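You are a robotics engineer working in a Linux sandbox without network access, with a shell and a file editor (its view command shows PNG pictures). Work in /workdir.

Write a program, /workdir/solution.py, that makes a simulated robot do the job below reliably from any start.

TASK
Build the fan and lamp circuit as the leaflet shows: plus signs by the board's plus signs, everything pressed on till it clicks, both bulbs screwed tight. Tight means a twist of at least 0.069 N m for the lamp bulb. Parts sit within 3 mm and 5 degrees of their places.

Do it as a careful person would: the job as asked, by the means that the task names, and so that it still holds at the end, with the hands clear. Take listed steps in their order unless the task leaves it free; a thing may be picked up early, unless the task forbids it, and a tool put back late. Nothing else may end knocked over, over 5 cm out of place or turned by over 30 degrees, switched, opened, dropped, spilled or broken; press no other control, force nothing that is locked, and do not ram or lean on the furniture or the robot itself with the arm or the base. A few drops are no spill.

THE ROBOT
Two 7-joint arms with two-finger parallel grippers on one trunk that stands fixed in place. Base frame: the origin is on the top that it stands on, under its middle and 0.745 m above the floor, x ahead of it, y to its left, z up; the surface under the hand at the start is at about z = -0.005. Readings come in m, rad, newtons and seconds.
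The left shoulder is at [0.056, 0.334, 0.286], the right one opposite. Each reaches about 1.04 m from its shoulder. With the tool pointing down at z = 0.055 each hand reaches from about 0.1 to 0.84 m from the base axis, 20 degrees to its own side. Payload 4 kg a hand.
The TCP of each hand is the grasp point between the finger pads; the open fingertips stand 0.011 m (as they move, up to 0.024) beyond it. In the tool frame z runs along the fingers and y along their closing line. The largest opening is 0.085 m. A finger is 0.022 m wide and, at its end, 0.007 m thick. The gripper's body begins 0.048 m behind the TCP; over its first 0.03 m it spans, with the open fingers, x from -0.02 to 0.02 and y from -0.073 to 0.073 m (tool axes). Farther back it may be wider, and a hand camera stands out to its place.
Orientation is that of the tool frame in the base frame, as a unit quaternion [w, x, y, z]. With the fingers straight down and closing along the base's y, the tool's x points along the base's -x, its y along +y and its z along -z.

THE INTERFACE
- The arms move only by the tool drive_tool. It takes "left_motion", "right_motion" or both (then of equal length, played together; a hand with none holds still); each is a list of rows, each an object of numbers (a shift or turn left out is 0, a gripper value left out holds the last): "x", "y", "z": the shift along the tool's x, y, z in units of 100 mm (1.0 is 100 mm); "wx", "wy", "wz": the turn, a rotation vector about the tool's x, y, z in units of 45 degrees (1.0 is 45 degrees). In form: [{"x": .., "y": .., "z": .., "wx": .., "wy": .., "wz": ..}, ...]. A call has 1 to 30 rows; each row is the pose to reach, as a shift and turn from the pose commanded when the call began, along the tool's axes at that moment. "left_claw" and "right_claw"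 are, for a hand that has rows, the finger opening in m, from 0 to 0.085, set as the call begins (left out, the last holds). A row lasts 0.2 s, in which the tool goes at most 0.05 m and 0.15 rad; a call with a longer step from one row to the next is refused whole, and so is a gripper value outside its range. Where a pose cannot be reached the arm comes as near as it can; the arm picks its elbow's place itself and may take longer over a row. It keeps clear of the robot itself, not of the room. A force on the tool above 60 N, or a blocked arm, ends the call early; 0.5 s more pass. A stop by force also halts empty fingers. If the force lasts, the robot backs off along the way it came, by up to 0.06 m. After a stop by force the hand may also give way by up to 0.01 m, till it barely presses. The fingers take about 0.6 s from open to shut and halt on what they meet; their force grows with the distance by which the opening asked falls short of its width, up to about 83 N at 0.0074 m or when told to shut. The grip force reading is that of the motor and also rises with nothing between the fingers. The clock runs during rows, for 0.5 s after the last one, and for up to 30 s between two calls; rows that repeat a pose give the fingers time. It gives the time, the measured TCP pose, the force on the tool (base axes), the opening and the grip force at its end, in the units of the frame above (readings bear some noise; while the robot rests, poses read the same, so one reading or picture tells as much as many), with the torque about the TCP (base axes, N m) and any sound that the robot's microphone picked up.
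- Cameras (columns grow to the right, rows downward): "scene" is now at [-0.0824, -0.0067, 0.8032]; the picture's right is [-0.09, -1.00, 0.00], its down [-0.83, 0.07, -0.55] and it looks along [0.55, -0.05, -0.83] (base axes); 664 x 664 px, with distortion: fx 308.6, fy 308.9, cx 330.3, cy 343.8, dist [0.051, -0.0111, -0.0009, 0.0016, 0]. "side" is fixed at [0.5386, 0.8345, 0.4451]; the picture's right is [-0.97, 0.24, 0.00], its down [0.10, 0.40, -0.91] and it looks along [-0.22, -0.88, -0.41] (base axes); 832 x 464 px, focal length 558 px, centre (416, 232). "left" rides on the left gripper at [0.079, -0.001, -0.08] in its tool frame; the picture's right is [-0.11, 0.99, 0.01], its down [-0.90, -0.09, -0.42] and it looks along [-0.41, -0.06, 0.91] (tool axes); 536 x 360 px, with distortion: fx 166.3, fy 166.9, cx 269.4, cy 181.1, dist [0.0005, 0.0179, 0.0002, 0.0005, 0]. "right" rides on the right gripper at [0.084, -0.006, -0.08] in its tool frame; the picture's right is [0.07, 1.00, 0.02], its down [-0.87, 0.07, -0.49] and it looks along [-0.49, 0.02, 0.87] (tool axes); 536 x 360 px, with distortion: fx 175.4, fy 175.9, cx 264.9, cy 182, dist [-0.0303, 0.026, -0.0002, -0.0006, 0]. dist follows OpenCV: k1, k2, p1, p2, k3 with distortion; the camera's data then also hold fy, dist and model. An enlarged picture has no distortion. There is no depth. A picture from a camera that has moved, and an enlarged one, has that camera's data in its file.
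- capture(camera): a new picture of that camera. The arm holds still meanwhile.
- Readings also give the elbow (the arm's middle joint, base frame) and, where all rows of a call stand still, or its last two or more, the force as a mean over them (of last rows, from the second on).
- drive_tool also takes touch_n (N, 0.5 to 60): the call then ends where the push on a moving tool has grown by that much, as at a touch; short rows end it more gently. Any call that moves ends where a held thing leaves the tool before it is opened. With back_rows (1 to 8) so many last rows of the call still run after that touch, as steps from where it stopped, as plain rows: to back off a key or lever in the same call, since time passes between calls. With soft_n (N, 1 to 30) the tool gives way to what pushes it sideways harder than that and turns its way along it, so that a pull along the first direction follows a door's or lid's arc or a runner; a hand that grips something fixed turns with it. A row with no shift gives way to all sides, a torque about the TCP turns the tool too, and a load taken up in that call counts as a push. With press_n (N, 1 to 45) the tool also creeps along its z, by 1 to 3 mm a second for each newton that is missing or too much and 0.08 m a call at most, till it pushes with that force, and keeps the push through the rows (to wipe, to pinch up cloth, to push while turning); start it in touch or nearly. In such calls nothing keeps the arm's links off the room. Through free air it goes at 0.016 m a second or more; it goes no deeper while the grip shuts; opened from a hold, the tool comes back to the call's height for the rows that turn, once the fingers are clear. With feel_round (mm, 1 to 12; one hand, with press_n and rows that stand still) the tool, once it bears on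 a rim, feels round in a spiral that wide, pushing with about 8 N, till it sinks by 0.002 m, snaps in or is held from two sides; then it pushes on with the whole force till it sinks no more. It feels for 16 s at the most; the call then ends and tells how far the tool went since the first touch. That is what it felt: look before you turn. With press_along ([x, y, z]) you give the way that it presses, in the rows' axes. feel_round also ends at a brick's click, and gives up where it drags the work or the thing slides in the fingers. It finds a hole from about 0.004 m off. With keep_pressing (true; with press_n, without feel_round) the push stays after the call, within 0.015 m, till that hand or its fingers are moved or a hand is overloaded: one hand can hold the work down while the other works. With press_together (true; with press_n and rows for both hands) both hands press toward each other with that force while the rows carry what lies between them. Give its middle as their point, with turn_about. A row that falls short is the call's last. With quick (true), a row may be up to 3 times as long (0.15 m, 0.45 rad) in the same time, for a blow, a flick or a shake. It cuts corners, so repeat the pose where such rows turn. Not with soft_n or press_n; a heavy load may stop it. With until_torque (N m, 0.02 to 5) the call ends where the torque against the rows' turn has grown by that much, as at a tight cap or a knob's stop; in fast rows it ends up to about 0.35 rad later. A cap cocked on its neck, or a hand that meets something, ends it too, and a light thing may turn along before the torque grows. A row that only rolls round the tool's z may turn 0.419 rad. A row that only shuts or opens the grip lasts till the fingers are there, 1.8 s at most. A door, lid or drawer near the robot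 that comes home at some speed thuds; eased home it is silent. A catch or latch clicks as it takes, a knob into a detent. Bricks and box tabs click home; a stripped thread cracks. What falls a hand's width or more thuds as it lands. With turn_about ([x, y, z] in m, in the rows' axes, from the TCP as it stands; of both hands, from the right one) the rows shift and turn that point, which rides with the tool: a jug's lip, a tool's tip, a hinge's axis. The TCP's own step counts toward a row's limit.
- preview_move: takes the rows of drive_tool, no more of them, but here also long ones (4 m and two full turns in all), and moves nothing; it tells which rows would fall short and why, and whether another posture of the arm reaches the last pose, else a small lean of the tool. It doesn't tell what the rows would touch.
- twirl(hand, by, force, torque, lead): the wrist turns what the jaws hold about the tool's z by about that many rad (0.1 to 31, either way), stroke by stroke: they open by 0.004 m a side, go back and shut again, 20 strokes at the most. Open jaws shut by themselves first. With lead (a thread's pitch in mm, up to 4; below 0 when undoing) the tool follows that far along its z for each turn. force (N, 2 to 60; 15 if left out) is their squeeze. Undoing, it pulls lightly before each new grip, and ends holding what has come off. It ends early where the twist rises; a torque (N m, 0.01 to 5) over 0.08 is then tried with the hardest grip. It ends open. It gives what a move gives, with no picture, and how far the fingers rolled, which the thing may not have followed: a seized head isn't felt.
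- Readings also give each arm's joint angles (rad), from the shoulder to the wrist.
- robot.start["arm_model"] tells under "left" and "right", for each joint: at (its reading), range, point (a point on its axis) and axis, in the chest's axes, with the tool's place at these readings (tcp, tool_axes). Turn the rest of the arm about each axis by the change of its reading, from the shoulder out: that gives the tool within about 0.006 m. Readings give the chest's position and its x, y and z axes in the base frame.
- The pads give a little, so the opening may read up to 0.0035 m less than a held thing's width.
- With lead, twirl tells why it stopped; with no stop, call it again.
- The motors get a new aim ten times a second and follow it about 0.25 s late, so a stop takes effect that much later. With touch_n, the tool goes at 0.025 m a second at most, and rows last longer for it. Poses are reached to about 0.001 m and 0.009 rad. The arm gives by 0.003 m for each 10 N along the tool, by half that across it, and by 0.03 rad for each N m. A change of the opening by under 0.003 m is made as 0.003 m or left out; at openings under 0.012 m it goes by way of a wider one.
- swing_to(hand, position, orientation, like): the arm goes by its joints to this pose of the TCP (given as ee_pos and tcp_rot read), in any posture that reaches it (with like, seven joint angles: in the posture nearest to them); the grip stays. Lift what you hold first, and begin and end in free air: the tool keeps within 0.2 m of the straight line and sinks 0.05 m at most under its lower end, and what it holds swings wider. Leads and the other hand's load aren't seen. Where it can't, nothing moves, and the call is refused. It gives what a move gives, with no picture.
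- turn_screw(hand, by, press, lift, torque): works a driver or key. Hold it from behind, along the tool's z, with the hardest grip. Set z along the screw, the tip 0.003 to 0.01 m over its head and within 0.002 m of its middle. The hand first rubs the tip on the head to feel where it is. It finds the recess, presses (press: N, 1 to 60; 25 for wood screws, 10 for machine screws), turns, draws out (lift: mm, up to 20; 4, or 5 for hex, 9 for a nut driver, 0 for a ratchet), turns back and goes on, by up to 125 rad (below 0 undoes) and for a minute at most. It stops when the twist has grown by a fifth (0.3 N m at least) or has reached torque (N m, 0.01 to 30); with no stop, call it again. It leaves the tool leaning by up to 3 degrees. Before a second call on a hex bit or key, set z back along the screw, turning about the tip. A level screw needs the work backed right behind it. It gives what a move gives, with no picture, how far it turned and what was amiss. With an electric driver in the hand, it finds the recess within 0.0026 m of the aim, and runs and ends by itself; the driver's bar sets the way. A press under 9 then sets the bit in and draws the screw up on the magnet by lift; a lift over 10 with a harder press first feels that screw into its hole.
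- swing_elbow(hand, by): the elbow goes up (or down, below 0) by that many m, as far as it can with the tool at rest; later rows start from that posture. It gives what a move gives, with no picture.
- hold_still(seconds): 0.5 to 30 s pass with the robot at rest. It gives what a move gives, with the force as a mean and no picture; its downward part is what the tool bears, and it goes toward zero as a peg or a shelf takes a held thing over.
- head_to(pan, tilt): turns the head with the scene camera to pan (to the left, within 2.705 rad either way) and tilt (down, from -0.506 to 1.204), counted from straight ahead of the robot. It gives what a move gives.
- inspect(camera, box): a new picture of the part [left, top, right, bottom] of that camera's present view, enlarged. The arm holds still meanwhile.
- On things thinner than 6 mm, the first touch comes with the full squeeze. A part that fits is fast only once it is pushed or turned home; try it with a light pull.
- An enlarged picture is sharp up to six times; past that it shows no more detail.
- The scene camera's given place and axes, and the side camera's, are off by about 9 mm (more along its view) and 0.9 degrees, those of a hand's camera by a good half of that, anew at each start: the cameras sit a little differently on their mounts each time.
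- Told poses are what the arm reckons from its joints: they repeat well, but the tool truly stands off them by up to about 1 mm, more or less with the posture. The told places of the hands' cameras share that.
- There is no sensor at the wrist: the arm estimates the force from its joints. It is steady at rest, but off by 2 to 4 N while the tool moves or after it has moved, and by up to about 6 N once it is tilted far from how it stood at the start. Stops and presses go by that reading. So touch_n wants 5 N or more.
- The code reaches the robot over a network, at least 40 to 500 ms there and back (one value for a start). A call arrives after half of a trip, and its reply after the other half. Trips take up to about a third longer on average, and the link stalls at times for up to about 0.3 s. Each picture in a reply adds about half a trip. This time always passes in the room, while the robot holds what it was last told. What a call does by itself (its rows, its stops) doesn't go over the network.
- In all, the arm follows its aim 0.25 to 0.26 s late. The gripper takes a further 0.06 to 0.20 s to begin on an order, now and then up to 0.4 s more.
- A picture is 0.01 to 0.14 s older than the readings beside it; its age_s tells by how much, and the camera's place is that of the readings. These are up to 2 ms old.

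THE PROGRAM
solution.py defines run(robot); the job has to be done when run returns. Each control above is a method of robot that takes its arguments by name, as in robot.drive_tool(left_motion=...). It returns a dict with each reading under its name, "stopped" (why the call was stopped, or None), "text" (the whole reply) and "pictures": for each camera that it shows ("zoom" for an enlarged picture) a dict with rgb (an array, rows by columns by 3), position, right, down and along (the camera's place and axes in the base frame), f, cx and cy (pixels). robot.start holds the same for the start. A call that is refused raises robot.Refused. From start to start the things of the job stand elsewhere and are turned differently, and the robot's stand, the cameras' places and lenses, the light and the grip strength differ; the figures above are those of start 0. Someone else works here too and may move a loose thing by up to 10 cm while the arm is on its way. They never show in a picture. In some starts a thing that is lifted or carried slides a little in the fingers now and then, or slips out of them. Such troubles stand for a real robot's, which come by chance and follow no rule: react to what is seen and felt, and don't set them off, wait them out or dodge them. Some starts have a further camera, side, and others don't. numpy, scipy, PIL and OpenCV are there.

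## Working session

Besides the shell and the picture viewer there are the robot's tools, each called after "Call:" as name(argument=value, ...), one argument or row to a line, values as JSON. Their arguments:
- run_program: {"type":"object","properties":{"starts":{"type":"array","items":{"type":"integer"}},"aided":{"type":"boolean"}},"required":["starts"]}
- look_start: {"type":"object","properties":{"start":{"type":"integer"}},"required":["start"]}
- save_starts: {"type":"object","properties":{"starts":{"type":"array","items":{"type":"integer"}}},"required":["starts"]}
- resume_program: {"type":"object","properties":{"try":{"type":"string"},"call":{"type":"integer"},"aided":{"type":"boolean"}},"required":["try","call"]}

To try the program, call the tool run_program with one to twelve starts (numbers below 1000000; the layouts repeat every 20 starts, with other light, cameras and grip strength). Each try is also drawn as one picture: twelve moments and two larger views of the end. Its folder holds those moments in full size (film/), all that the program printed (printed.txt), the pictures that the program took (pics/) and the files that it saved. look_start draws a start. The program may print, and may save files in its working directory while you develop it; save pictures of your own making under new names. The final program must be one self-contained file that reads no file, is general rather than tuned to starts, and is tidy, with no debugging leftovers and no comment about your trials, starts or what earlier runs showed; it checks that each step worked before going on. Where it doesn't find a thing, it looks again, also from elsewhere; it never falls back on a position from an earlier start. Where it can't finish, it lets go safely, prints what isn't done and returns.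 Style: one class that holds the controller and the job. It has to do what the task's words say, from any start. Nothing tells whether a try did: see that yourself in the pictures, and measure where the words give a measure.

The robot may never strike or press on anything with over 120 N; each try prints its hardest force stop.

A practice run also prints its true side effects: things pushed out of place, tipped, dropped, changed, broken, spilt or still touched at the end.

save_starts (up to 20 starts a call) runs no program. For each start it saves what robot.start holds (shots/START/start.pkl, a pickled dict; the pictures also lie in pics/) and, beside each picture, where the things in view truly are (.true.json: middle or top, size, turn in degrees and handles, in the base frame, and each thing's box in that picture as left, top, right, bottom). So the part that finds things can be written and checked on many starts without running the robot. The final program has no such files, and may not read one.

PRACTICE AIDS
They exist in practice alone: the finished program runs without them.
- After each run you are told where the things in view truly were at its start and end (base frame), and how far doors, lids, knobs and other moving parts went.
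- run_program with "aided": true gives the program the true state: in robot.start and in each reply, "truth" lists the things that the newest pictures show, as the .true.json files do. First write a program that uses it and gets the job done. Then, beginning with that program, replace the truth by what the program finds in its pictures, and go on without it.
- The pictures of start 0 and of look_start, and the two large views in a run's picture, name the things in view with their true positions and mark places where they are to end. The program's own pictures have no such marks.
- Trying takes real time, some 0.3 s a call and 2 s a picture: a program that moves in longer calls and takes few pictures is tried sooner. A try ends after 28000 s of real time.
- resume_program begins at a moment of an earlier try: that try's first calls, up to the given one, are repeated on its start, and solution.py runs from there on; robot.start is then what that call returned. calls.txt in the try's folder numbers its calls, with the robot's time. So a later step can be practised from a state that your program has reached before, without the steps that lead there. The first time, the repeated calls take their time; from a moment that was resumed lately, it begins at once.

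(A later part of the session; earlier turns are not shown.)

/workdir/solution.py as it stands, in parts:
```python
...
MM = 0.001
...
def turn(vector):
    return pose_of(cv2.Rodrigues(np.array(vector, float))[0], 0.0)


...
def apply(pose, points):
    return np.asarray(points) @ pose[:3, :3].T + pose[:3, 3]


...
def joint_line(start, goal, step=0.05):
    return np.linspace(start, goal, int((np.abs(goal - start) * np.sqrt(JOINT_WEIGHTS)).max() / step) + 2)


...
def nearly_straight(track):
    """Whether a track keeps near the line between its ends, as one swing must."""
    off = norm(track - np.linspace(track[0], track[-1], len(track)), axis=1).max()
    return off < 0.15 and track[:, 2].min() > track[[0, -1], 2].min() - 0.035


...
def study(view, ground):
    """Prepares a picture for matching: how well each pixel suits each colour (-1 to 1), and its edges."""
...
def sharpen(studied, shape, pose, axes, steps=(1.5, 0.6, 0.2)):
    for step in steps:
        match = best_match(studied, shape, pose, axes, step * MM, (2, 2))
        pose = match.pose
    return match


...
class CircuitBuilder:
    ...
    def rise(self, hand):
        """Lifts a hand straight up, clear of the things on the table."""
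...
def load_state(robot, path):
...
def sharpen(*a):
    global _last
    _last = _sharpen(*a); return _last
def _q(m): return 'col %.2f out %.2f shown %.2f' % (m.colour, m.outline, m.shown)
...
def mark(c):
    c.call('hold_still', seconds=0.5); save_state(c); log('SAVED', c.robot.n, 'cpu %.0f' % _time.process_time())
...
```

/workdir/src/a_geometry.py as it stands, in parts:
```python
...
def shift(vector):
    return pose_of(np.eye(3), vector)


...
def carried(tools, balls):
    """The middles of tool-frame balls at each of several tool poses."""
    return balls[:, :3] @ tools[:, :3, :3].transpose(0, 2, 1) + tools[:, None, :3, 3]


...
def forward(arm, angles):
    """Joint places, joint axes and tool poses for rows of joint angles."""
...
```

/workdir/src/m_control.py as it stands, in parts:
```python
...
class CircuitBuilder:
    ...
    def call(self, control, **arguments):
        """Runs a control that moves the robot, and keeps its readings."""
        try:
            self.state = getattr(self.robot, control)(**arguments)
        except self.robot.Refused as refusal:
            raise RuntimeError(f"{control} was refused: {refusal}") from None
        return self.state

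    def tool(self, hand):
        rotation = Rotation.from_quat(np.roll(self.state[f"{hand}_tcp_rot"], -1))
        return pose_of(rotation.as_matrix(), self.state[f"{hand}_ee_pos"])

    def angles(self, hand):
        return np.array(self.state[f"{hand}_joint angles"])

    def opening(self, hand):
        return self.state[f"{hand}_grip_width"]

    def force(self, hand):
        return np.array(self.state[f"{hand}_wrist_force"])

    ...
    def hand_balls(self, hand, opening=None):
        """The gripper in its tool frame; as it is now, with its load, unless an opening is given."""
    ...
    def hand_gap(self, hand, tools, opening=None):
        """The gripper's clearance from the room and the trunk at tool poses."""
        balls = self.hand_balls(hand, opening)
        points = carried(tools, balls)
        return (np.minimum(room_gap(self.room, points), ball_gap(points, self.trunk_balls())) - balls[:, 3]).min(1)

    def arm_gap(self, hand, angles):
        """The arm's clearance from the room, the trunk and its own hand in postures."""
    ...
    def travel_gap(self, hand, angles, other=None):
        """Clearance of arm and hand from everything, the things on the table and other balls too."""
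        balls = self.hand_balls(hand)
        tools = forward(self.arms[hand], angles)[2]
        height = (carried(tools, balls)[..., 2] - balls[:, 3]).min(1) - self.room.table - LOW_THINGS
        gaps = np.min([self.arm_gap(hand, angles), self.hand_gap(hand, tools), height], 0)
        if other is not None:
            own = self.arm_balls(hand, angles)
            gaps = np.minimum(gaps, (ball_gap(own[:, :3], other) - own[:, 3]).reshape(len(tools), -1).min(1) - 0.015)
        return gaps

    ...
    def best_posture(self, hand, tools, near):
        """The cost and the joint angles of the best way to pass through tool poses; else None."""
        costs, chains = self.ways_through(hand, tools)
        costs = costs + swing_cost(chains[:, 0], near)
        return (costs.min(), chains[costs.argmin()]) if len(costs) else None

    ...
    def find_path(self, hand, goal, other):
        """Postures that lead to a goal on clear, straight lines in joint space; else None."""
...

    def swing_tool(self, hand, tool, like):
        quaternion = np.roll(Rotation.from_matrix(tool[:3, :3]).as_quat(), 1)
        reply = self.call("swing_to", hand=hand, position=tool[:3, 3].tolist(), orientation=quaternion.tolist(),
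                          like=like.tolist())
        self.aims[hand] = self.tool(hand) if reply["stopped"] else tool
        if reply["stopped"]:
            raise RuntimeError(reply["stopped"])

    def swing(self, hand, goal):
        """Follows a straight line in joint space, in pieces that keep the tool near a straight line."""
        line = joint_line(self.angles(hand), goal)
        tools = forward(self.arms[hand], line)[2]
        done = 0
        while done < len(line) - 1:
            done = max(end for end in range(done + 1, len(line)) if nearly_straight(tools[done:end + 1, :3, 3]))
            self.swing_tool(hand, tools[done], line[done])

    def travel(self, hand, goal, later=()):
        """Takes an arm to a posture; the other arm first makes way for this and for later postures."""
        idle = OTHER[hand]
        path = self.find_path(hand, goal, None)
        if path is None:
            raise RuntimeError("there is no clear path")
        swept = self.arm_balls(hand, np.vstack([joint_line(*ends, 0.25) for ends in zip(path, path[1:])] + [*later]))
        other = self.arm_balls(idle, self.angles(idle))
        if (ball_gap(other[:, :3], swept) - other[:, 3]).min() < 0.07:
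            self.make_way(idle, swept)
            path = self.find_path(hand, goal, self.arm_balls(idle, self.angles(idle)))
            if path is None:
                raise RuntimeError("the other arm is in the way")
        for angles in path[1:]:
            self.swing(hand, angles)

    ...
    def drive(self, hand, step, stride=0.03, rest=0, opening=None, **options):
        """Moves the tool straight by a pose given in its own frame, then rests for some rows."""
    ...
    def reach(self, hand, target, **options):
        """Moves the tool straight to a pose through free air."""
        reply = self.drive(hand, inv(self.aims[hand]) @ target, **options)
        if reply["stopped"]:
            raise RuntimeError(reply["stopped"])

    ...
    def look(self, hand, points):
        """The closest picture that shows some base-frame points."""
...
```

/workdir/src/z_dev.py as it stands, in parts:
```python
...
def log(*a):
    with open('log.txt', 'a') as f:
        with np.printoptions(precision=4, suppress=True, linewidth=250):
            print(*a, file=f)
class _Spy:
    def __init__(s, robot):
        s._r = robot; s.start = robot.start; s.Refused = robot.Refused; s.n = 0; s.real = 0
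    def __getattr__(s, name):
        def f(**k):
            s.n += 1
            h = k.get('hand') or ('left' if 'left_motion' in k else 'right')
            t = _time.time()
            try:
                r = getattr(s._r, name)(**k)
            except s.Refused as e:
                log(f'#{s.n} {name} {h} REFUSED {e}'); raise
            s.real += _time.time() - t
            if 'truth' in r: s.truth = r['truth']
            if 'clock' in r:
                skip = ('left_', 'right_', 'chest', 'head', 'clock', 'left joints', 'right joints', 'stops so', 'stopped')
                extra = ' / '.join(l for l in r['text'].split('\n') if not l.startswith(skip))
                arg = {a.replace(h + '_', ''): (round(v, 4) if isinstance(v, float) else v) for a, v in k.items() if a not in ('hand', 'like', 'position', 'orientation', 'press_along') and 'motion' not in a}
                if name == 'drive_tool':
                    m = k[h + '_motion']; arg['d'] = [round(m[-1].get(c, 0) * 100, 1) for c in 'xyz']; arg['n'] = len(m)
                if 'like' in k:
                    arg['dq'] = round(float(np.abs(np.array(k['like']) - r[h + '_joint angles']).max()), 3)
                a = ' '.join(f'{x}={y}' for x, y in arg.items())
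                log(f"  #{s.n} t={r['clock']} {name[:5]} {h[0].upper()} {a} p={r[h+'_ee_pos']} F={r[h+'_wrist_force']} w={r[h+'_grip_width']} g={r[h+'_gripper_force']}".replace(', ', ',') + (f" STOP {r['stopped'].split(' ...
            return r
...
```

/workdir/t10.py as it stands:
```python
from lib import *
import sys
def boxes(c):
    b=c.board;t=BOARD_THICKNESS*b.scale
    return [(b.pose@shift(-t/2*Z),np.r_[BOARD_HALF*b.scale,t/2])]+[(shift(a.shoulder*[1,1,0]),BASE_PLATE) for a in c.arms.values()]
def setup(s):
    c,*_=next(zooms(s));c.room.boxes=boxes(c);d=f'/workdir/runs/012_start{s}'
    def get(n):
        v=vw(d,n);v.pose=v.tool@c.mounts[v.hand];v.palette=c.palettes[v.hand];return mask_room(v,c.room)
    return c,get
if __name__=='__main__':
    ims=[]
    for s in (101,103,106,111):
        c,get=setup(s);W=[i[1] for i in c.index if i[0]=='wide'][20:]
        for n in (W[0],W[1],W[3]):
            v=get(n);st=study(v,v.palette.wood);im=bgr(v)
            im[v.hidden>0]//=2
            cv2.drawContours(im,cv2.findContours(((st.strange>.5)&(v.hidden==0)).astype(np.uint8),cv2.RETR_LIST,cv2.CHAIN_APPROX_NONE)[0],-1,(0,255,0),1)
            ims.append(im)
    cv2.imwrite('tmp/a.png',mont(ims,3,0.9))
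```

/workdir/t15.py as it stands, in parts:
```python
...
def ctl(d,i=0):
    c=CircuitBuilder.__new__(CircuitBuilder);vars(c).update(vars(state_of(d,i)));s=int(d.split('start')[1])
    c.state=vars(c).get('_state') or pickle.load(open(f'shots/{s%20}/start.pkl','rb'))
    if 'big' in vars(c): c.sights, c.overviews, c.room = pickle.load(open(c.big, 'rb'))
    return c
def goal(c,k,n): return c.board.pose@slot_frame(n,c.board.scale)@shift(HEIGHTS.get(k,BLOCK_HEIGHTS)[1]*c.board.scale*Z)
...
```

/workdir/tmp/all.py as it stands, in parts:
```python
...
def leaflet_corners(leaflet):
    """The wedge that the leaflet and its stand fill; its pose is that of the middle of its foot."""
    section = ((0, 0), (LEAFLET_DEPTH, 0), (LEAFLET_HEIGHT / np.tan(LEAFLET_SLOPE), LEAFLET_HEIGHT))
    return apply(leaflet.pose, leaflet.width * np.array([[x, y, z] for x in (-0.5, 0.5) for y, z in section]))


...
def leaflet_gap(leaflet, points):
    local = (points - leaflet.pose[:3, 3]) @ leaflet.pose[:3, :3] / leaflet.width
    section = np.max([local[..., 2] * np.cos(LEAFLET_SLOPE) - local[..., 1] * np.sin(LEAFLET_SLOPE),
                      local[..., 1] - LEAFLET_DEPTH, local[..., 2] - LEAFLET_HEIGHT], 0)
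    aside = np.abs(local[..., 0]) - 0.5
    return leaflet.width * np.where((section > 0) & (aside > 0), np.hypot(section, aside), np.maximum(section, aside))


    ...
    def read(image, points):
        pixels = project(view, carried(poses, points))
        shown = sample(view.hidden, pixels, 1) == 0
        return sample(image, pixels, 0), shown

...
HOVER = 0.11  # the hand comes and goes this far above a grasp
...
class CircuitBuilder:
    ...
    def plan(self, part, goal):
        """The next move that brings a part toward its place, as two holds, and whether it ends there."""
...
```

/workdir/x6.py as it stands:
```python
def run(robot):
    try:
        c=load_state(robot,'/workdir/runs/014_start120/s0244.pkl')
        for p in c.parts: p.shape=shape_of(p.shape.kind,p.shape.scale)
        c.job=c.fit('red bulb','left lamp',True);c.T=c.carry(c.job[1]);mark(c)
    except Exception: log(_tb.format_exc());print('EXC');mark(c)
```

Call:
resume_program(
  try="014_start120",
  call=244,
)

```text
start 120: the program ran to its end; ended at 381 s after 14 calls; force stops 0; side effects: cb lamp red is still touched; picture: runs/015_start120/film.png
truly, at the start (base frame, m): bridge block middle [0.368, 0.147, 0.003], turned 83.0 degrees; bridge block middle [0.254, -0.3, 0.003], turned -177.0 degrees; bridge block middle [0.325, 0.389, 0.003], turned 108.0 degrees; fuse block middle [0.465, 0.152, 0.005], turned 81.0 degrees; diode block middle [0.268, -0.368, 0.005], turned -16.0 degrees; resistor block middle [0.107, 0.06, 0.005], turned 176.0 degrees; resistor block middle [0.388, -0.279, 0.005], turned 159.0 degrees; capacitor block middle [0.252, 0.312, 0.005], turned -75.0 degrees; buzzer block middle [0.46, -0.482, 0.007], turned 164.0 degrees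; lamp block middle [0.534, 0.287, 0.007], turned 124.0 degrees; lamp block middle [0.114, -0.219, 0.007], turned 63.0 degrees; motor block middle [0.22, 0.151, 0.005], turned 46.0 degrees; lamp bulb middle [0.589, -0.29, 0.005], turned -57.0 degrees; lamp bulb middle [0.268, 0.267, 0.005], turned 99.0 degrees; fan middle [0.236, -0.236, 0.007], turned -131.0 degrees; power pack middle [0.201, 0.199, 0.009], turned -83.0 degrees
truly, at the end (base frame, m): bridge block middle [0.368, 0.147, 0.003], turned 83.0 degrees; bridge block middle [0.254, -0.3, 0.003], turned -177.0 degrees; bridge block middle [0.325, 0.389, 0.003], turned 108.0 degrees; fuse block middle [0.465, 0.152, 0.005], turned 81.0 degrees; diode block middle [0.268, -0.368, 0.005], turned -16.0 degrees; resistor block middle [0.107, 0.06, 0.005], turned 176.0 degrees; resistor block middle [0.388, -0.279, 0.005], turned 159.0 degrees; capacitor block middle [0.252, 0.312, 0.005], turned -75.0 degrees; buzzer block middle [0.46, -0.482, 0.007], turned 164.0 degrees; lamp block middle [0.357, 0.013, 0.02], turned 91.0 degrees; lamp block middle [0.358, -0.037, 0.02], turned 91.0 degrees; motor block middle [0.332, -0.092, 0.033], turned 91.0 degrees; lamp bulb middle [0.579, -0.313, 0.165], turned 45.0 degrees; lamp bulb middle [0.268, 0.267, 0.005], turned 99.0 degrees; fan middle [0.236, -0.236, 0.007], turned -131.0 degrees; power pack middle [0.201, 0.199, 0.009], turned -83.0 degrees
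EXC
```

```bash
cd /workdir && ./lg 015
```

```text
PLAN red bulb right lean -38 play 16 at [ 0.596 -0.279] -> right lean 60 play 16 at [ 0.54 -0.38] w 20.7 False
 review False
 measure off 1.0 col 0.86 out 0.45 shown 1.00
 measure off 0.9 col 0.73 out 0.51 shown 0.66
 held [-2.3 -0.   3.8] [0. 0. 0.] col 0.52 out 0.28 shown 0.97
#257 swing_to right REFUSED it found no way there; nothing moved
Traceback (most recent call last):
  File "solution.py", line 1838, in run
    c.job=c.fit('red bulb','left lamp',True);c.T=c.carry(c.job[1]);mark(c)
          ~~~~~^^^^^^^^^^^^^^^^^^^^^^^^^^^^^
  File "solution.py", line 1736, in fit
    self.set_down(part, end)
    ~~~~~~~~~~~~~^^^^^^^^^^^
  File "solution.py", line 1699, in set_down
    tool = self.carry(hold)
  File "solution.py", line 1689, in carry
    self.go_above(hold)
    ~~~~~~~~~~~~~^^^^^^
  File "solution.py", line 1627, in go_above
    self.travel(hold.hand, found[1][0], found[1][1:])
    ~~~~~~~~~~~^^^^^^^^^^^^^^^^^^^^^^^^^^^^^^^^^^^^^^
  File "solution.py", line 1238, in travel
    self.swing(hand, angles)
    ~~~~~~~~~~^^^^^^^^^^^^^^
  File "solution.py", line 1222, in swing
    self.swing_tool(hand, tools[done], line[done])
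    ~~~~~~~~~~~~~~~^^^^^^^^^^^^^^^^^^^^^^^^^^^^^^^
  File "solution.py", line 1209, in swing_tool
    reply = self.call("swing_to", hand=hand, position=tool[:3, 3].tolist(), orientation=quaternion.tolist(),
  File "solution.py", line 1088, in call
    raise RuntimeError(f"{control} was refused: {refusal}") from None
RuntimeError: swing_to was refused: it found no way there; nothing moved

SAVED 258 cpu 2
```

```bash
cd /workdir && python - <<'E'
p='/workdir/src/z_dev.py';s=open(p).read()
s=s.replace("s.n = 0; s.real = 0","s.n = 0; s.real = 0; s.last = robot.start")
s=s.replace("                log(f'#{s.n} {name} {h} REFUSED {e}'); raise","                log(f'#{s.n} {name} {h} REFUSED {e}', s.last[h + '_joint angles'], np.round(k.get('like', 0), 3)); raise")
s=s.replace("            if 'clock' in r:\n","            if 'clock' in r:\n                open('joints.txt', 'a').write(repr((s.n, name, h, s.last[h + '_joint angles'], k.get('like'), r[h + '_joint angles'], r['clock'] - s.last['clock'])) + '\\n'); s.last = r\n")
open(p,'w').write(s)
E
cat > t18.py <<'E'
from t15 import *
c=ctl('runs/015_start120',-1);h='right';p=c.held[h].part;q=c.angles(h);print(q,c.tool(h).round(2))
H=c.held[h];c.held[h]=None;c2=ctl('runs/014_start120',-1);p=[p for p in c2.parts if p.shape.kind=='red bulb'][0]
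a,b,_=c2.plan(p,goal(c,'red bulb','left lamp'));c.held[h]=H
g=c.best_posture(h,[shift(HOVER*Z)@b.tool,b.tool],q)[1][0]
for x in c.find_path(h,g,None):print(x.round(2),forward(c.arms[h],x)[2][0,:3,3].round(3))
E
OMP_NUM_THREADS=1 python t18.py; tail -30 runs/015_start120/log.txt | grep "swing R"
```

```text
[ 0.269  0.401  0.532  1.998 -0.99   0.581 -0.953] [[-0.27 -0.85  0.44  0.57]
 [-0.9   0.39  0.2  -0.32]
 [-0.34 -0.34 -0.88  0.18]
 [ 0.    0.    0.    1.  ]]
[ 0.27  0.4   0.53  2.   -0.99  0.58 -0.95] [ 0.569 -0.318  0.184]
[ 1.14  0.63  1.49  2.08 -0.55  0.3  -0.62] [ 0.563 -0.436  0.273]
[ 1.33  1.36  1.4   2.08 -0.7   0.41 -0.89] [ 0.531 -0.364  0.129]
```

```bash
cd /workdir && python - <<'E'
p='/workdir/src/m_control.py';s=open(p).read()
a=s.index("    def swing_tool");b=s.index("    def travel(")
s=s[:a]+'''    def swing_tool(self, hand, tool, like):
        """One swing to a tool pose; tells whether the robot took it."""
        quaternion = np.roll(Rotation.from_matrix(tool[:3, :3]).as_quat(), 1)
        try:
            reply = self.call("swing_to", hand=hand, position=tool[:3, 3].tolist(), orientation=quaternion.tolist(),
                              like=like.tolist())
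        except RuntimeError:
            return False
        self.aims[hand] = self.tool(hand) if reply["stopped"] else tool
        if reply["stopped"]:
            raise RuntimeError(reply["stopped"])
        return True

    def swing(self, hand, goal):
        """Follows a straight line in joint space, in pieces that keep the tool near a straight line."""
        line = joint_line(self.angles(hand), goal)
        tools = forward(self.arms[hand], line)[2]
        done = 0
        while done < len(line) - 1:
            end = max(end for end in range(done + 1, len(line)) if nearly_straight(tools[done:end + 1, :3, 3]))
            while not self.swing_tool(hand, tools[end], line[end]):
                if end == done + 1:
                    raise RuntimeError("the arm can't swing that way")
                end = (done + end + 1) // 2
            done = end

'''+s[b:]
open(p,'w').write(s)
E
cat src/*.py x6.py > solution.py
```

```text
(no output)
```

Call:
resume_program(
  try="014_start120",
  call=244,
)

```text
start 120: the program ran to its end; ended at 415 s after 42 calls; force stops 0; side effects: cb lamp red is still touched; picture: runs/016_start120/film.png
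truly, at the start (base frame, m): bridge block middle [0.368, 0.147, 0.003], turned 83.0 degrees; bridge block middle [0.254, -0.3, 0.003], turned -177.0 degrees; bridge block middle [0.325, 0.389, 0.003], turned 108.0 degrees; fuse block middle [0.465, 0.152, 0.005], turned 81.0 degrees; diode block middle [0.268, -0.368, 0.005], turned -16.0 degrees; resistor block middle [0.107, 0.06, 0.005], turned 176.0 degrees; resistor block middle [0.388, -0.279, 0.005], turned 159.0 degrees; capacitor block middle [0.252, 0.312, 0.005], turned -75.0 degrees; buzzer block middle [0.46, -0.482, 0.007], turned 164.0 degrees; lamp block middle [0.534, 0.287, 0.007], turned 124.0 degrees; lamp block middle [0.114, -0.219, 0.007], turned 63.0 degrees; motor block middle [0.22, 0.151, 0.005], turned 46.0 degrees; lamp bulb middle [0.589, -0.29, 0.005], turned -57.0 degrees; lamp bulb middle [0.268, 0.267, 0.005], turned 99.0 degrees; fan middle [0.236, -0.236, 0.007], turned -131.0 degrees; power pack middle [0.201, 0.199, 0.009], turned -83.0 degrees
truly, at the end (base frame, m): bridge block middle [0.368, 0.147, 0.003], turned 83.0 degrees; bridge block middle [0.254, -0.3, 0.003], turned -177.0 degrees; bridge block middle [0.325, 0.389, 0.003], turned 108.0 degrees; fuse block middle [0.465, 0.152, 0.005], turned 81.0 degrees; diode block middle [0.268, -0.368, 0.005], turned -16.0 degrees; resistor block middle [0.107, 0.06, 0.005], turned 176.0 degrees; resistor block middle [0.388, -0.279, 0.005], turned 159.0 degrees; capacitor block middle [0.252, 0.312, 0.005], turned -75.0 degrees; buzzer block middle [0.46, -0.482, 0.007], turned 164.0 degrees; lamp block middle [0.357, 0.013, 0.02], turned 91.0 degrees; lamp block middle [0.358, -0.037, 0.02], turned 91.0 degrees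; motor block middle [0.332, -0.092, 0.033], turned 91.0 degrees; lamp bulb middle [0.359, 0.013, 0.148], turned 126.0 degrees; lamp bulb middle [0.268, 0.267, 0.005], turned 99.0 degrees; fan middle [0.236, -0.236, 0.007], turned -131.0 degrees; power pack middle [0.201, 0.199, 0.009], turned -83.0 degrees
```

```bash
cd /workdir && ./lg 016; python - <<'E'
import numpy as np
for l in open('/workdir/runs/016_start120/joints.txt'):
    n,nm,h,a,k,b,t=eval(l)
    if k:print(n,np.round(k,2),np.round(np.subtract(b,k),2),round(t,1))
E
```

```text
PLAN red bulb right lean -38 play 16 at [ 0.596 -0.279] -> right lean 60 play 16 at [ 0.54 -0.38] w 20.7 False
 review False
 measure off 0.5 col 0.87 out 0.45 shown 1.00
 measure off 0.5 col 0.72 out 0.57 shown 0.62
 held [-2.  -0.   4.9] [-0.  0.  0.] col 0.50 out 0.25 shown 0.97
#257 swing_to right REFUSED it found no way there; nothing moved [0.272, 0.401, 0.539, 2.0, -0.997, 0.588, -0.941] [ 0.585  0.785  0.458  1.979 -1.76  -0.754  0.445]
#258 swing_to right REFUSED it found no way there; nothing moved [0.272, 0.401, 0.539, 2.0, -0.997, 0.588, -0.941] [ 0.435  0.601  0.497  1.989 -1.394 -0.11  -0.22 ]
#260 swing_to right REFUSED it found no way there; nothing moved [0.347, 0.506, 0.497, 1.993, -1.178, 0.202, -0.586] [ 0.585  0.785  0.458  1.979 -1.76  -0.754  0.445]
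#261 swing_to right REFUSED it found no way there; nothing moved [0.347, 0.506, 0.497, 1.993, -1.178, 0.202, -0.586] [ 0.472  0.647  0.487  1.987 -1.485 -0.271 -0.054]
#263 swing_to right REFUSED it found no way there; nothing moved [0.433, 0.588, 0.518, 1.991, -1.288, -0.045, -0.358] [ 0.585  0.785  0.458  1.979 -1.76  -0.754  0.445]
 held [-2.5  0.   4.8] [ 0. -0.  0.] col 0.74 out 0.40 shown 0.97
PLAN red bulb right lean 0 play 16 at [ 0.54 -0.38] -> right lean 0 play 16 at [0.358 0.013] w 20.7 True
 review False
 measure off 0.6 col 0.65 out 0.45 shown 1.00
 measure off 1.1 col 0.62 out 0.46 shown 1.00
 held [-0.8  0.   1.2] [ 0.  0. -0.] col 0.58 out 0.29 shown 0.99
 held [-0.5  0.   0.9] [0. 0. 0.] col 0.68 out 0.28 shown 0.95
SAVED 286 cpu 2
245 [-0.05  0.14  0.21  1.83 -0.32  1.34 -1.31] [-0.04  0.   -0.05 -0.01  0.01  0.   -0.01] 2.3
246 [-0.01  0.65  0.43  1.9  -1.27  0.95 -0.89] [-0.01  0.   -0.02 -0.    0.01 -0.01 -0.  ] 3.5
255 [ 1.29 -0.4   0.58  1.73  0.22  1.74 -2.02] [-0.12  0.03 -0.05  0.   -0.03 -0.02  0.08] 4.9
256 [ 0.29  0.41  0.56  2.   -1.    0.6  -0.93] [-0.02 -0.01 -0.02  0.    0.01 -0.01 -0.01] 1.9
259 [ 0.36  0.51  0.52  1.99 -1.21  0.21 -0.55] [-0.01 -0.   -0.02 -0.    0.03 -0.01 -0.03] 2.0
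262 [ 0.42  0.59  0.5   1.99 -1.36 -0.06 -0.28] [ 0.01  0.    0.02  0.    0.08  0.01 -0.08] 1.7
264 [ 0.51  0.69  0.48  1.98 -1.58 -0.43  0.11] [-0.01 -0.01 -0.01  0.    0.01  0.   -0.  ] 2.0
265 [ 0.58  0.78  0.46  1.98 -1.76 -0.75  0.44] [ 0.    0.   -0.   -0.   -0.01 -0.01  0.  ] 1.7
266 [ 0.79  0.81  0.37  2.07 -1.87 -0.83  0.42] [-0.02 -0.   -0.03 -0.    0.   -0.02 -0.  ] 1.5
272 [ 0.65  0.8   0.96  1.99 -1.68  0.11  0.42] [ 0.    0.    0.   -0.    0.05  0.   -0.06] 3.8
273 [ 0.63  0.55  1.22  1.91 -0.97  0.95  0.52] [-0.03 -0.03 -0.06 -0.    0.04 -0.04 -0.03] 3.0
274 [ 0.54  0.83  1.12  1.67 -0.8   1.18  0.27] [-0.01 -0.01 -0.03 -0.    0.02 -0.01 -0.02] 1.5
283 [ 0.86  0.79  1.23  1.78 -0.69  1.23 -0.05] [-0.02 -0.03 -0.05 -0.    0.04 -0.03 -0.04] 1.7
284 [ 1.57  0.76  1.2   1.73 -0.76  1.2  -0.14] [-0.02 -0.04 -0.07  0.    0.04 -0.04 -0.04] 2.6
```

```bash
cd /workdir && cat > t18.py <<'E'
from t15 import *
c=ctl('runs/015_start120',-1);h='right'
for q in np.linspace([0.272, 0.401, 0.539, 2.0, -0.997, 0.588, -0.941],[ 0.585,0.785,0.458,1.979,-1.76,-0.754,0.445],9):
    T=forward(c.arms[h],q)[2];b=c.hand_balls(h);P=carried(T,b)[0];g=leaflet_gap(c.room.leaflet,P)-b[:,3]
    print(q[5].round(2),T[0,:3,3].round(3),T[0,:3,2].round(2),'arm %.3f hand %.3f'%(c.arm_gap(h,q)[0],c.hand_gap(h,T)[0]),'leaf %.3f'%g.min(),b[g.argmin()].round(3))
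print(leaflet_corners(c.room.leaflet).round(3),c.room.walls)
E
OMP_NUM_THREADS=1 python t18.py; ls runs/016_start120/film | head -20
```

```text
0.59 [ 0.568 -0.317  0.184] [ 0.44  0.2  -0.88] arm 0.144 hand 0.042 leaf 0.042 [-0.008  0.     0.026  0.015]
0.42 [ 0.6   -0.331  0.173] [ 0.51  0.09 -0.86] arm 0.159 hand 0.056 leaf 0.056 [-0.008  0.     0.026  0.015]
0.25 [ 0.623 -0.348  0.164] [ 0.56 -0.03 -0.83] arm 0.139 hand 0.048 leaf 0.061 [-0.042 -0.01  -0.094  0.018]
0.08 [ 0.638 -0.367  0.157] [ 0.59 -0.16 -0.79] arm 0.123 hand 0.032 leaf 0.055 [-0.042 -0.01  -0.094  0.018]
-0.08 [ 0.644 -0.388  0.152] [ 0.59 -0.29 -0.75] arm 0.110 hand 0.027 leaf 0.057 [-0.042 -0.01  -0.094  0.018]
-0.25 [ 0.642 -0.41   0.149] [ 0.57 -0.43 -0.7 ] arm 0.102 hand 0.031 leaf 0.063 [-0.042  0.    -0.11   0.022]
-0.42 [ 0.63 -0.43  0.15] [ 0.53 -0.56 -0.64] arm 0.096 hand 0.043 leaf 0.073 [-0.042  0.    -0.11   0.022]
-0.59 [ 0.61  -0.448  0.155] [ 0.47 -0.68 -0.56] arm 0.094 hand 0.057 leaf 0.086 [-0.042  0.    -0.11   0.022]
-0.75 [ 0.584 -0.462  0.163] [ 0.4  -0.79 -0.47] arm 0.096 hand 0.077 leaf 0.095 [ 0.     0.    -0.155  0.042]
[[ 0.496  0.195 -0.005]
 [ 0.702  0.198 -0.005]
 [ 0.66   0.198  0.279]
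 [ 0.502 -0.251 -0.005]
 [ 0.707 -0.248 -0.005]
 [ 0.666 -0.249  0.279]] [(array([ 0.0175, -0.9998,  0.    ]), np.float64(0.5907856527871144)), (array([0.9998, 0.0175, 0.    ]), np.float64(0.6955113881113272))]
00_359s.png
01_359s.png
02_379s.png
03_379s.png
04_379s.png
05_379s.png
06_401s.png
07_401s.png
08_401s.png
09_401s.png
10_415s.png
11_415s.png
```

```bash
cd /workdir && sed -i 's/gaps = np.min(\[self.arm_gap(hand, angles), self.hand_gap(hand, tools), height\], 0)/gaps = np.min([self.arm_gap(hand, angles), self.hand_gap(hand, tools) - 0.015, height], 0)/' src/m_control.py && cat > x6.py <<'E'
def run(robot):
    try:
        c=load_state(robot,'/workdir/runs/016_start120/s0286.pkl');h='right';T=c.T
        def st(t): log(t,((c.tool(h)-T)[:3,3]/MM).round(1),'q7 %.2f'%c.angles(h)[6],'F',c.force(h),'M',c.state[h+'_wrist_torque'],'w',c.opening(h),c.state['clock'])
        c.reach(h,shift(0.03*Z)@T);c.reach(h,shift(0.011*Z)@T,stride=0.01);st('hover')
        c.drive(h,np.eye(4),rest=4,press_n=8,feel_round=3);st('felt');mark(c)
        c.drive(h,turn(-1.5*Z),press_n=6);st('back')
        for i in range(4): c.drive(h,turn(1.0*Z),press_n=6);st('fwd')
        for i in range(5):
            r=c.call('twirl',hand=h,by=6.28,lead=1.5,torque=0.1);st('twirl');log(r['stopped'],'|',[l for l in r['text'].split('\n') if not l.startswith(('left_','right_','chest','head','clock'))],[k for k in r if not k.startswith(('left','right'))] if i==0 else '')
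            c.look(h,apply(c.tool(h),[[x,y,0.02] for x in(-.03,.03) for y in(-.03,.03)]))
        c.rise(h)
    except Exception: log(_tb.format_exc());print('EXC')
E
cat src/*.py x6.py > solution.py
```

```text
(no output)
```

Call:
resume_program(
  try="016_start120",
  call=286,
)

```text
refused: call: 1 to 281 in that try
```

```bash
cd /workdir && grep -v "^  #" runs/017_start120/log.txt | cut -c1-700; grep heard runs/017_start120/log.txt | cut -c1-300;  grep feel_round runs/017_start120/log.txt
```

```text
grep: runs/017_start120/log.txt: No such file or directory
grep: runs/017_start120/log.txt: No such file or directory
grep: runs/017_start120/log.txt: No such file or directory
```

```bash
cd /workdir && sed -i "s/np.round(k.get('like', 0), 3)); raise/np.round(k.get('like', 0), 3)); s.n -= 1; raise/" src/z_dev.py; cat src/*.py x6.py > solution.py
```

```text
(no output)
```

Call:
resume_program(
  try="016_start120",
  call=281,
)

```text
start 120: the program ran to its end; ended at 545 s after 20 calls; force stops 0; side effects: none; picture: runs/017_start120/film.png
truly, at the start (base frame, m): bridge block middle [0.368, 0.147, 0.003], turned 83.0 degrees; bridge block middle [0.254, -0.3, 0.003], turned -177.0 degrees; bridge block middle [0.325, 0.389, 0.003], turned 108.0 degrees; fuse block middle [0.465, 0.152, 0.005], turned 81.0 degrees; diode block middle [0.268, -0.368, 0.005], turned -16.0 degrees; resistor block middle [0.107, 0.06, 0.005], turned 176.0 degrees; resistor block middle [0.388, -0.279, 0.005], turned 159.0 degrees; capacitor block middle [0.252, 0.312, 0.005], turned -75.0 degrees; buzzer block middle [0.46, -0.482, 0.007], turned 164.0 degrees; lamp block middle [0.534, 0.287, 0.007], turned 124.0 degrees;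 lamp block middle [0.114, -0.219, 0.007], turned 63.0 degrees; motor block middle [0.22, 0.151, 0.005], turned 46.0 degrees; lamp bulb middle [0.589, -0.29, 0.005], turned -57.0 degrees; lamp bulb middle [0.268, 0.267, 0.005], turned 99.0 degrees; fan middle [0.236, -0.236, 0.007], turned -131.0 degrees; power pack middle [0.201, 0.199, 0.009], turned -83.0 degrees
truly, at the end (base frame, m): bridge block middle [0.368, 0.147, 0.003], turned 83.0 degrees; bridge block middle [0.254, -0.3, 0.003], turned -177.0 degrees; bridge block middle [0.325, 0.389, 0.003], turned 108.0 degrees; fuse block middle [0.465, 0.152, 0.005], turned 81.0 degrees; diode block middle [0.268, -0.368, 0.005], turned -16.0 degrees; resistor block middle [0.107, 0.06, 0.005], turned 176.0 degrees; resistor block middle [0.388, -0.279, 0.005], turned 159.0 degrees; capacitor block middle [0.252, 0.312, 0.005], turned -75.0 degrees; buzzer block middle [0.46, -0.482, 0.007], turned 164.0 degrees; lamp block middle [0.357, 0.013, 0.02], turned 91.0 degrees; lamp block middle [0.358, -0.037, 0.02], turned 91.0 degrees; motor block middle [0.332, -0.092, 0.033], turned 91.0 degrees; lamp bulb middle [0.357, 0.013, 0.038], turned -95.0 degrees; lamp bulb middle [0.268, 0.267, 0.005], turned 99.0 degrees; fan middle [0.236, -0.236, 0.007], turned -131.0 degrees; power pack middle [0.201, 0.199, 0.009], turned -83.0 degrees
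```

```bash
cd /workdir && grep -v "^  #" runs/017_start120/log.txt | cut -c1-700; grep heard runs/017_start120/log.txt | cut -c1-300;  grep feel_round runs/017_start120/log.txt
```

```text
hover [ 0.3 -0.7 10.5] q7 -0.05 F [ 0.4 -1.8  1.6] M [0.24, 0.01, 0.21] w 0.0204 416.5
felt [-1.8  0.5  4.1] q7 -0.07 F [-1.1 -0.8  1.5] M [0.03, -0.04, 0.09] w 0.0204 425.6
SAVED 290 cpu 0
back [-0.6  0.7  2.1] q7 1.11 F [ 1.5 -1.8  3.6] M [0.2, -0.07, -0.25] w 0.02 429.9
fwd [-0.3  0.5  1.9] q7 0.29 F [ 2.2 -2.5  7.2] M [-0.04, -0.17, 0.03] w 0.02 432.3
fwd [-0.3  0.2  1.7] q7 -0.58 F [ 0.1 -2.5  6.3] M [-0.02, -0.17, -0.09] w 0.02 434.6
fwd [-0.6  0.1  1.7] q7 -1.48 F [ 2.  -2.1  4.6] M [0.0, 0.12, -0.05] w 0.02 437.0
fwd [-1.1  0.2  1.4] q7 -2.40 F [ 1.4 -3.5  5.7] M [0.17, 0.07, -0.01] w 0.02 439.4
twirl [-0.4  0.4 -0.3] q7 -2.58 F [ 0.1 -0.6 -0.1] M [-0.11, -0.06, -0.13] w 0.0308 470.3
None | ['fingers rolled: 6.283', 'strokes: 3'] ['stopped', 'text', 'clock', 'chest position', 'chest axes', 'fingers rolled', 'strokes', 'pictures']
twirl [-0.4  0.8 -1.8] q7 -1.80 F [-0.2 -2.1  0.5] M [0.06, -0.14, -0.08] w 0.03 509.2
the twist at the wrist rose to the torque asked for | ['fingers rolled: 5.655', 'strokes: 4', 'stopped: the twist at the wrist rose to the torque asked for'] 
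twirl [-0.3  0.7 -1.9] q7 -1.84 F [ 0.1 -1.7 -0.2] M [0.13, -0.07, 0.02] w 0.03 520.6
the twist at the wrist rose to the torque asked for | ['fingers rolled: 0.017', 'strokes: 2', 'stopped: the twist at the wrist rose to the torque asked for'] 
twirl [-0.3  1.6 -2.1] q7 -1.86 F [-0.6 -1.8  0.2] M [0.25, -0.31, 0.01] w 0.03 531.9
the twist at the wrist rose to the torque asked for | ['fingers rolled: 0.035', 'strokes: 2', 'stopped: the twist at the wrist rose to the torque asked for'] 
twirl [-0.2  1.9 -2. ] q7 -1.97 F [-0.7 -0.7  0. ] M [-0.02, -0.2, 0.06] w 0.0304 543.4
the twist at the wrist rose to the torque asked for | ['fingers rolled: 0.035', 'strokes: 2', 'stopped: the twist at the wrist rose to the torque asked for'] 
  #289 t=425.6 drive R press_n=8 feel_round=3 d=[0.0,0.0,0.0] n=5 p=[0.3558,0.0136,0.0539] F=[-1.1,-0.8,1.5] w=0.0204 g=63.7 STOP stopped in row 5 (right hand): it sank and bears again, or is held from two sides | the right tool went since the first touch: [-0.0007, 0.0001, 0.0]
```

```bash
cd /workdir
cat > x6.py <<'E'
def run(robot):
    try:
        c=load_state(robot,'/workdir/runs/016_start120/s0286.pkl');h='right';T=c.T;c.robot.n=281;p,hold=c.job
        def st(t):
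            v=c.look(h,apply(hold.pose,1.5*p.shape.corners));m=sharpen(study(v,v.palette.face),p.shape,shift(2*MM*Z)@hold.pose,(Z,c.tool(h)[:3,1],0*Z),(2,1,.4,.15))
            log(t,((c.tool(h)-T)[:3,3]/MM).round(1),'q7 %.2f'%c.angles(h)[6],'F',c.force(h),'w',c.opening(h),c.state['clock'],'bulb',((m.pose-hold.pose)[:3,3]/MM).round(1),_q(m),c.state.get('fingers rolled'),c.state['stopped'])
        c.reach(h,shift(0.03*Z)@T);c.reach(h,shift(0.011*Z)@T,stride=0.01);st('hover')
        c.drive(h,np.eye(4),rest=12,press_n=6);st('pressed')
        for i in range(9):
            r=c.call('twirl',hand=h,by=2.5,lead=1.0,torque=0.1);st('twirl')
            if r['stopped']:break
        for t in (0.13,0.17,0.22,0.3,0.4,0.6):
            r=c.call('twirl',hand=h,by=1,lead=0.5,torque=t);st('torque %.2f'%t)
            if 'heard' in r['text']:break
        c.rise(h);st('up');log([t for t in c.robot.truth if 'bulb' in t['name']])
    except Exception: log(_tb.format_exc());print('EXC')
E
cat src/*.py x6.py > solution.py
```

```text
(no output)
```

Call:
resume_program(
  try="016_start120",
  call=281,
  aided=true,
)

```text
start 120: the program ran to its end; ended at 630 s after 35 calls; force stops 0; side effects: none; picture: runs/018_start120/film.png
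truly, at the start (base frame, m): bridge block middle [0.368, 0.147, 0.003], turned 83.0 degrees; bridge block middle [0.254, -0.3, 0.003], turned -177.0 degrees; bridge block middle [0.325, 0.389, 0.003], turned 108.0 degrees; fuse block middle [0.465, 0.152, 0.005], turned 81.0 degrees; diode block middle [0.268, -0.368, 0.005], turned -16.0 degrees; resistor block middle [0.107, 0.06, 0.005], turned 176.0 degrees; resistor block middle [0.388, -0.279, 0.005], turned 159.0 degrees; capacitor block middle [0.252, 0.312, 0.005], turned -75.0 degrees; buzzer block middle [0.46, -0.482, 0.007], turned 164.0 degrees; lamp block middle [0.534, 0.287, 0.007], turned 124.0 degrees; lamp block middle [0.114, -0.219, 0.007], turned 63.0 degrees; motor block middle [0.22, 0.151, 0.005], turned 46.0 degrees; lamp bulb middle [0.589, -0.29, 0.005], turned -57.0 degrees; lamp bulb middle [0.268, 0.267, 0.005], turned 99.0 degrees; fan middle [0.236, -0.236, 0.007], turned -131.0 degrees; power pack middle [0.201, 0.199, 0.009], turned -83.0 degrees
truly, at the end (base frame, m): bridge block middle [0.368, 0.147, 0.003], turned 83.0 degrees; bridge block middle [0.254, -0.3, 0.003], turned -177.0 degrees; bridge block middle [0.325, 0.389, 0.003], turned 108.0 degrees; fuse block middle [0.465, 0.152, 0.005], turned 81.0 degrees; diode block middle [0.268, -0.368, 0.005], turned -16.0 degrees; resistor block middle [0.107, 0.06, 0.005], turned 176.0 degrees; resistor block middle [0.388, -0.279, 0.005], turned 159.0 degrees; capacitor block middle [0.252, 0.312, 0.005], turned -75.0 degrees; buzzer block middle [0.46, -0.482, 0.007], turned 164.0 degrees; lamp block middle [0.357, 0.013, 0.02], turned 91.0 degrees; lamp block middle [0.358, -0.037, 0.02], turned 91.0 degrees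; motor block middle [0.332, -0.092, 0.033], turned 91.0 degrees; lamp bulb middle [0.357, 0.013, 0.038], turned 98.0 degrees; lamp bulb middle [0.268, 0.267, 0.005], turned 99.0 degrees; fan middle [0.236, -0.236, 0.007], turned -131.0 degrees; power pack middle [0.201, 0.199, 0.009], turned -83.0 degrees
```

```bash
cd /workdir && grep -v "^  #" runs/018_start120/log.txt | cut -c1-500; grep heard runs/018_start120/log.txt | cut -c1-300
```

```text
hover [ 0.3  0.1 10.6] q7 -0.05 F [ 0.2 -1.5  2. ] w 0.0204 416.5 bulb [ 0.  -0.3  8.4] col 0.57 out 0.16 shown 1.00 None None
pressed [0.1 0.6 8.4] q7 -0.05 F [-0.8 -2.9  7.5] w 0.0204 419.9 bulb [-0.   0.4  8.4] col 0.57 out 0.22 shown 0.98 None None
twirl [ 1.5 -2.4  5.6] q7 -2.48 F [ 1.4 -2.   0.1] w 0.0312 428.4 bulb [ 2.7 -3.5  0.5] col 0.51 out 0.18 shown 1.00 2.496 None
twirl [-0.3  0.3  5.6] q7 -1.99 F [-0.3 -1.7 -0.5] w 0.0308 452.1 bulb [-0.4  0.1  4. ] col 0.42 out 0.30 shown 1.00 2.496 None
twirl [0.1 0.2 4.6] q7 -2.39 F [-0.6 -1.6 -0.6] w 0.03 468.2 bulb [-0.3  0.2  3.8] col 0.35 out 0.29 shown 1.00 2.496 None
twirl [-0.9  0.7  4.1] q7 -2.77 F [-0.1 -1.1  0.5] w 0.03 484.3 bulb [-0.2  0.3  2.6] col 0.39 out 0.32 shown 1.00 2.496 None
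twirl [-0.7  0.1  3.4] q7 -2.26 F [-0.6 -1.6  0. ] w 0.03 507.6 bulb [-0.4  0.2  1.4] col 0.34 out 0.28 shown 1.00 2.496 None
twirl [-0.7  0.3  3.6] q7 -2.59 F [-0.1 -1.3  0. ] w 0.0308 523.5 bulb [-0.6  0.6  1.4] col 0.35 out 0.29 shown 1.00 2.496 None
twirl [-0.9  0.3  3.2] q7 -2.91 F [ 0.9 -1.4  0.4] w 0.0308 539.6 bulb [-0.1  0.2 -0.3] col 0.48 out 0.25 shown 1.00 2.496 None
twirl [-0.8  1.2  2.8] q7 -1.72 F [-0.2 -1.7  0.3] w 0.0308 562.2 bulb [-0.6 -0.2  1.1] col 0.42 out 0.31 shown 1.00 1.553 the twist at the wrist rose to the torque asked for
torque 0.13 [-1.   1.7  2.8] q7 -1.74 F [-0.9 -0.9  0.3] w 0.0308 573.8 bulb [-0.7 -0.2  1. ] col 0.40 out 0.31 shown 1.00 0.017 the twist at the wrist rose to the torque asked for
torque 0.17 [-1.   1.9  2.9] q7 -1.75 F [ 0.5 -1.7  0. ] w 0.03 585.2 bulb [-0.5 -0.2  1.2] col 0.36 out 0.34 shown 1.00 0.017 the twist at the wrist rose to the torque asked for
torque 0.22 [-1.   1.9  3. ] q7 -1.77 F [ 0.8 -1.1  0.3] w 0.03 596.8 bulb [-0.4 -0.1  1. ] col 0.39 out 0.30 shown 1.00 0.035 the twist at the wrist rose to the torque asked for
torque 0.30 [-0.8  2.4  3. ] q7 -1.88 F [ 0.9 -0.8 -0.1] w 0.03 608.5 bulb [-0.4 -0.1  1.1] col 0.40 out 0.36 shown 1.00 0.035 the twist at the wrist rose to the torque asked for
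torque 0.40 [-0.4  2.1  3.2] q7 -2.13 F [-0.2 -2.2  0.7] w 0.0308 620.4 bulb [-0.6  0.1  0.6] col 0.37 out 0.33 shown 1.00 0.192 the twist at the wrist rose to the torque asked for
torque 0.60 [0.5 1.2 3.3] q7 -2.95 F [ 0.7 -0.8  0.7] w 0.0308 628.2 bulb [-0.1  0.4 -0.3] col 0.48 out 0.28 shown 1.00 0.995 None
up [-0.1  1.4 85.3] q7 -2.94 F [-0.3 -1.3 -0.4] w 0.0308 630.0 bulb [-0.1  0.2 -0.7] col 0.49 out 0.42 shown 1.00 None None
[{'name': 'lamp bulb', 'centre': [0.357, 0.013, 0.038], 'size': [0.021, 0.021, 0.028], 'yaw': 98.0, 'tilt': 0, 'foot_top_z': [0.024, 0.052]}, {'name': 'lamp bulb', 'centre': [0.268, 0.267, 0.005], 'size': [0.021, 0.021, 0.028], 'yaw': 99.0, 'tilt': 97, 'foot_top_z': [-0.01, 0.019]}]
```

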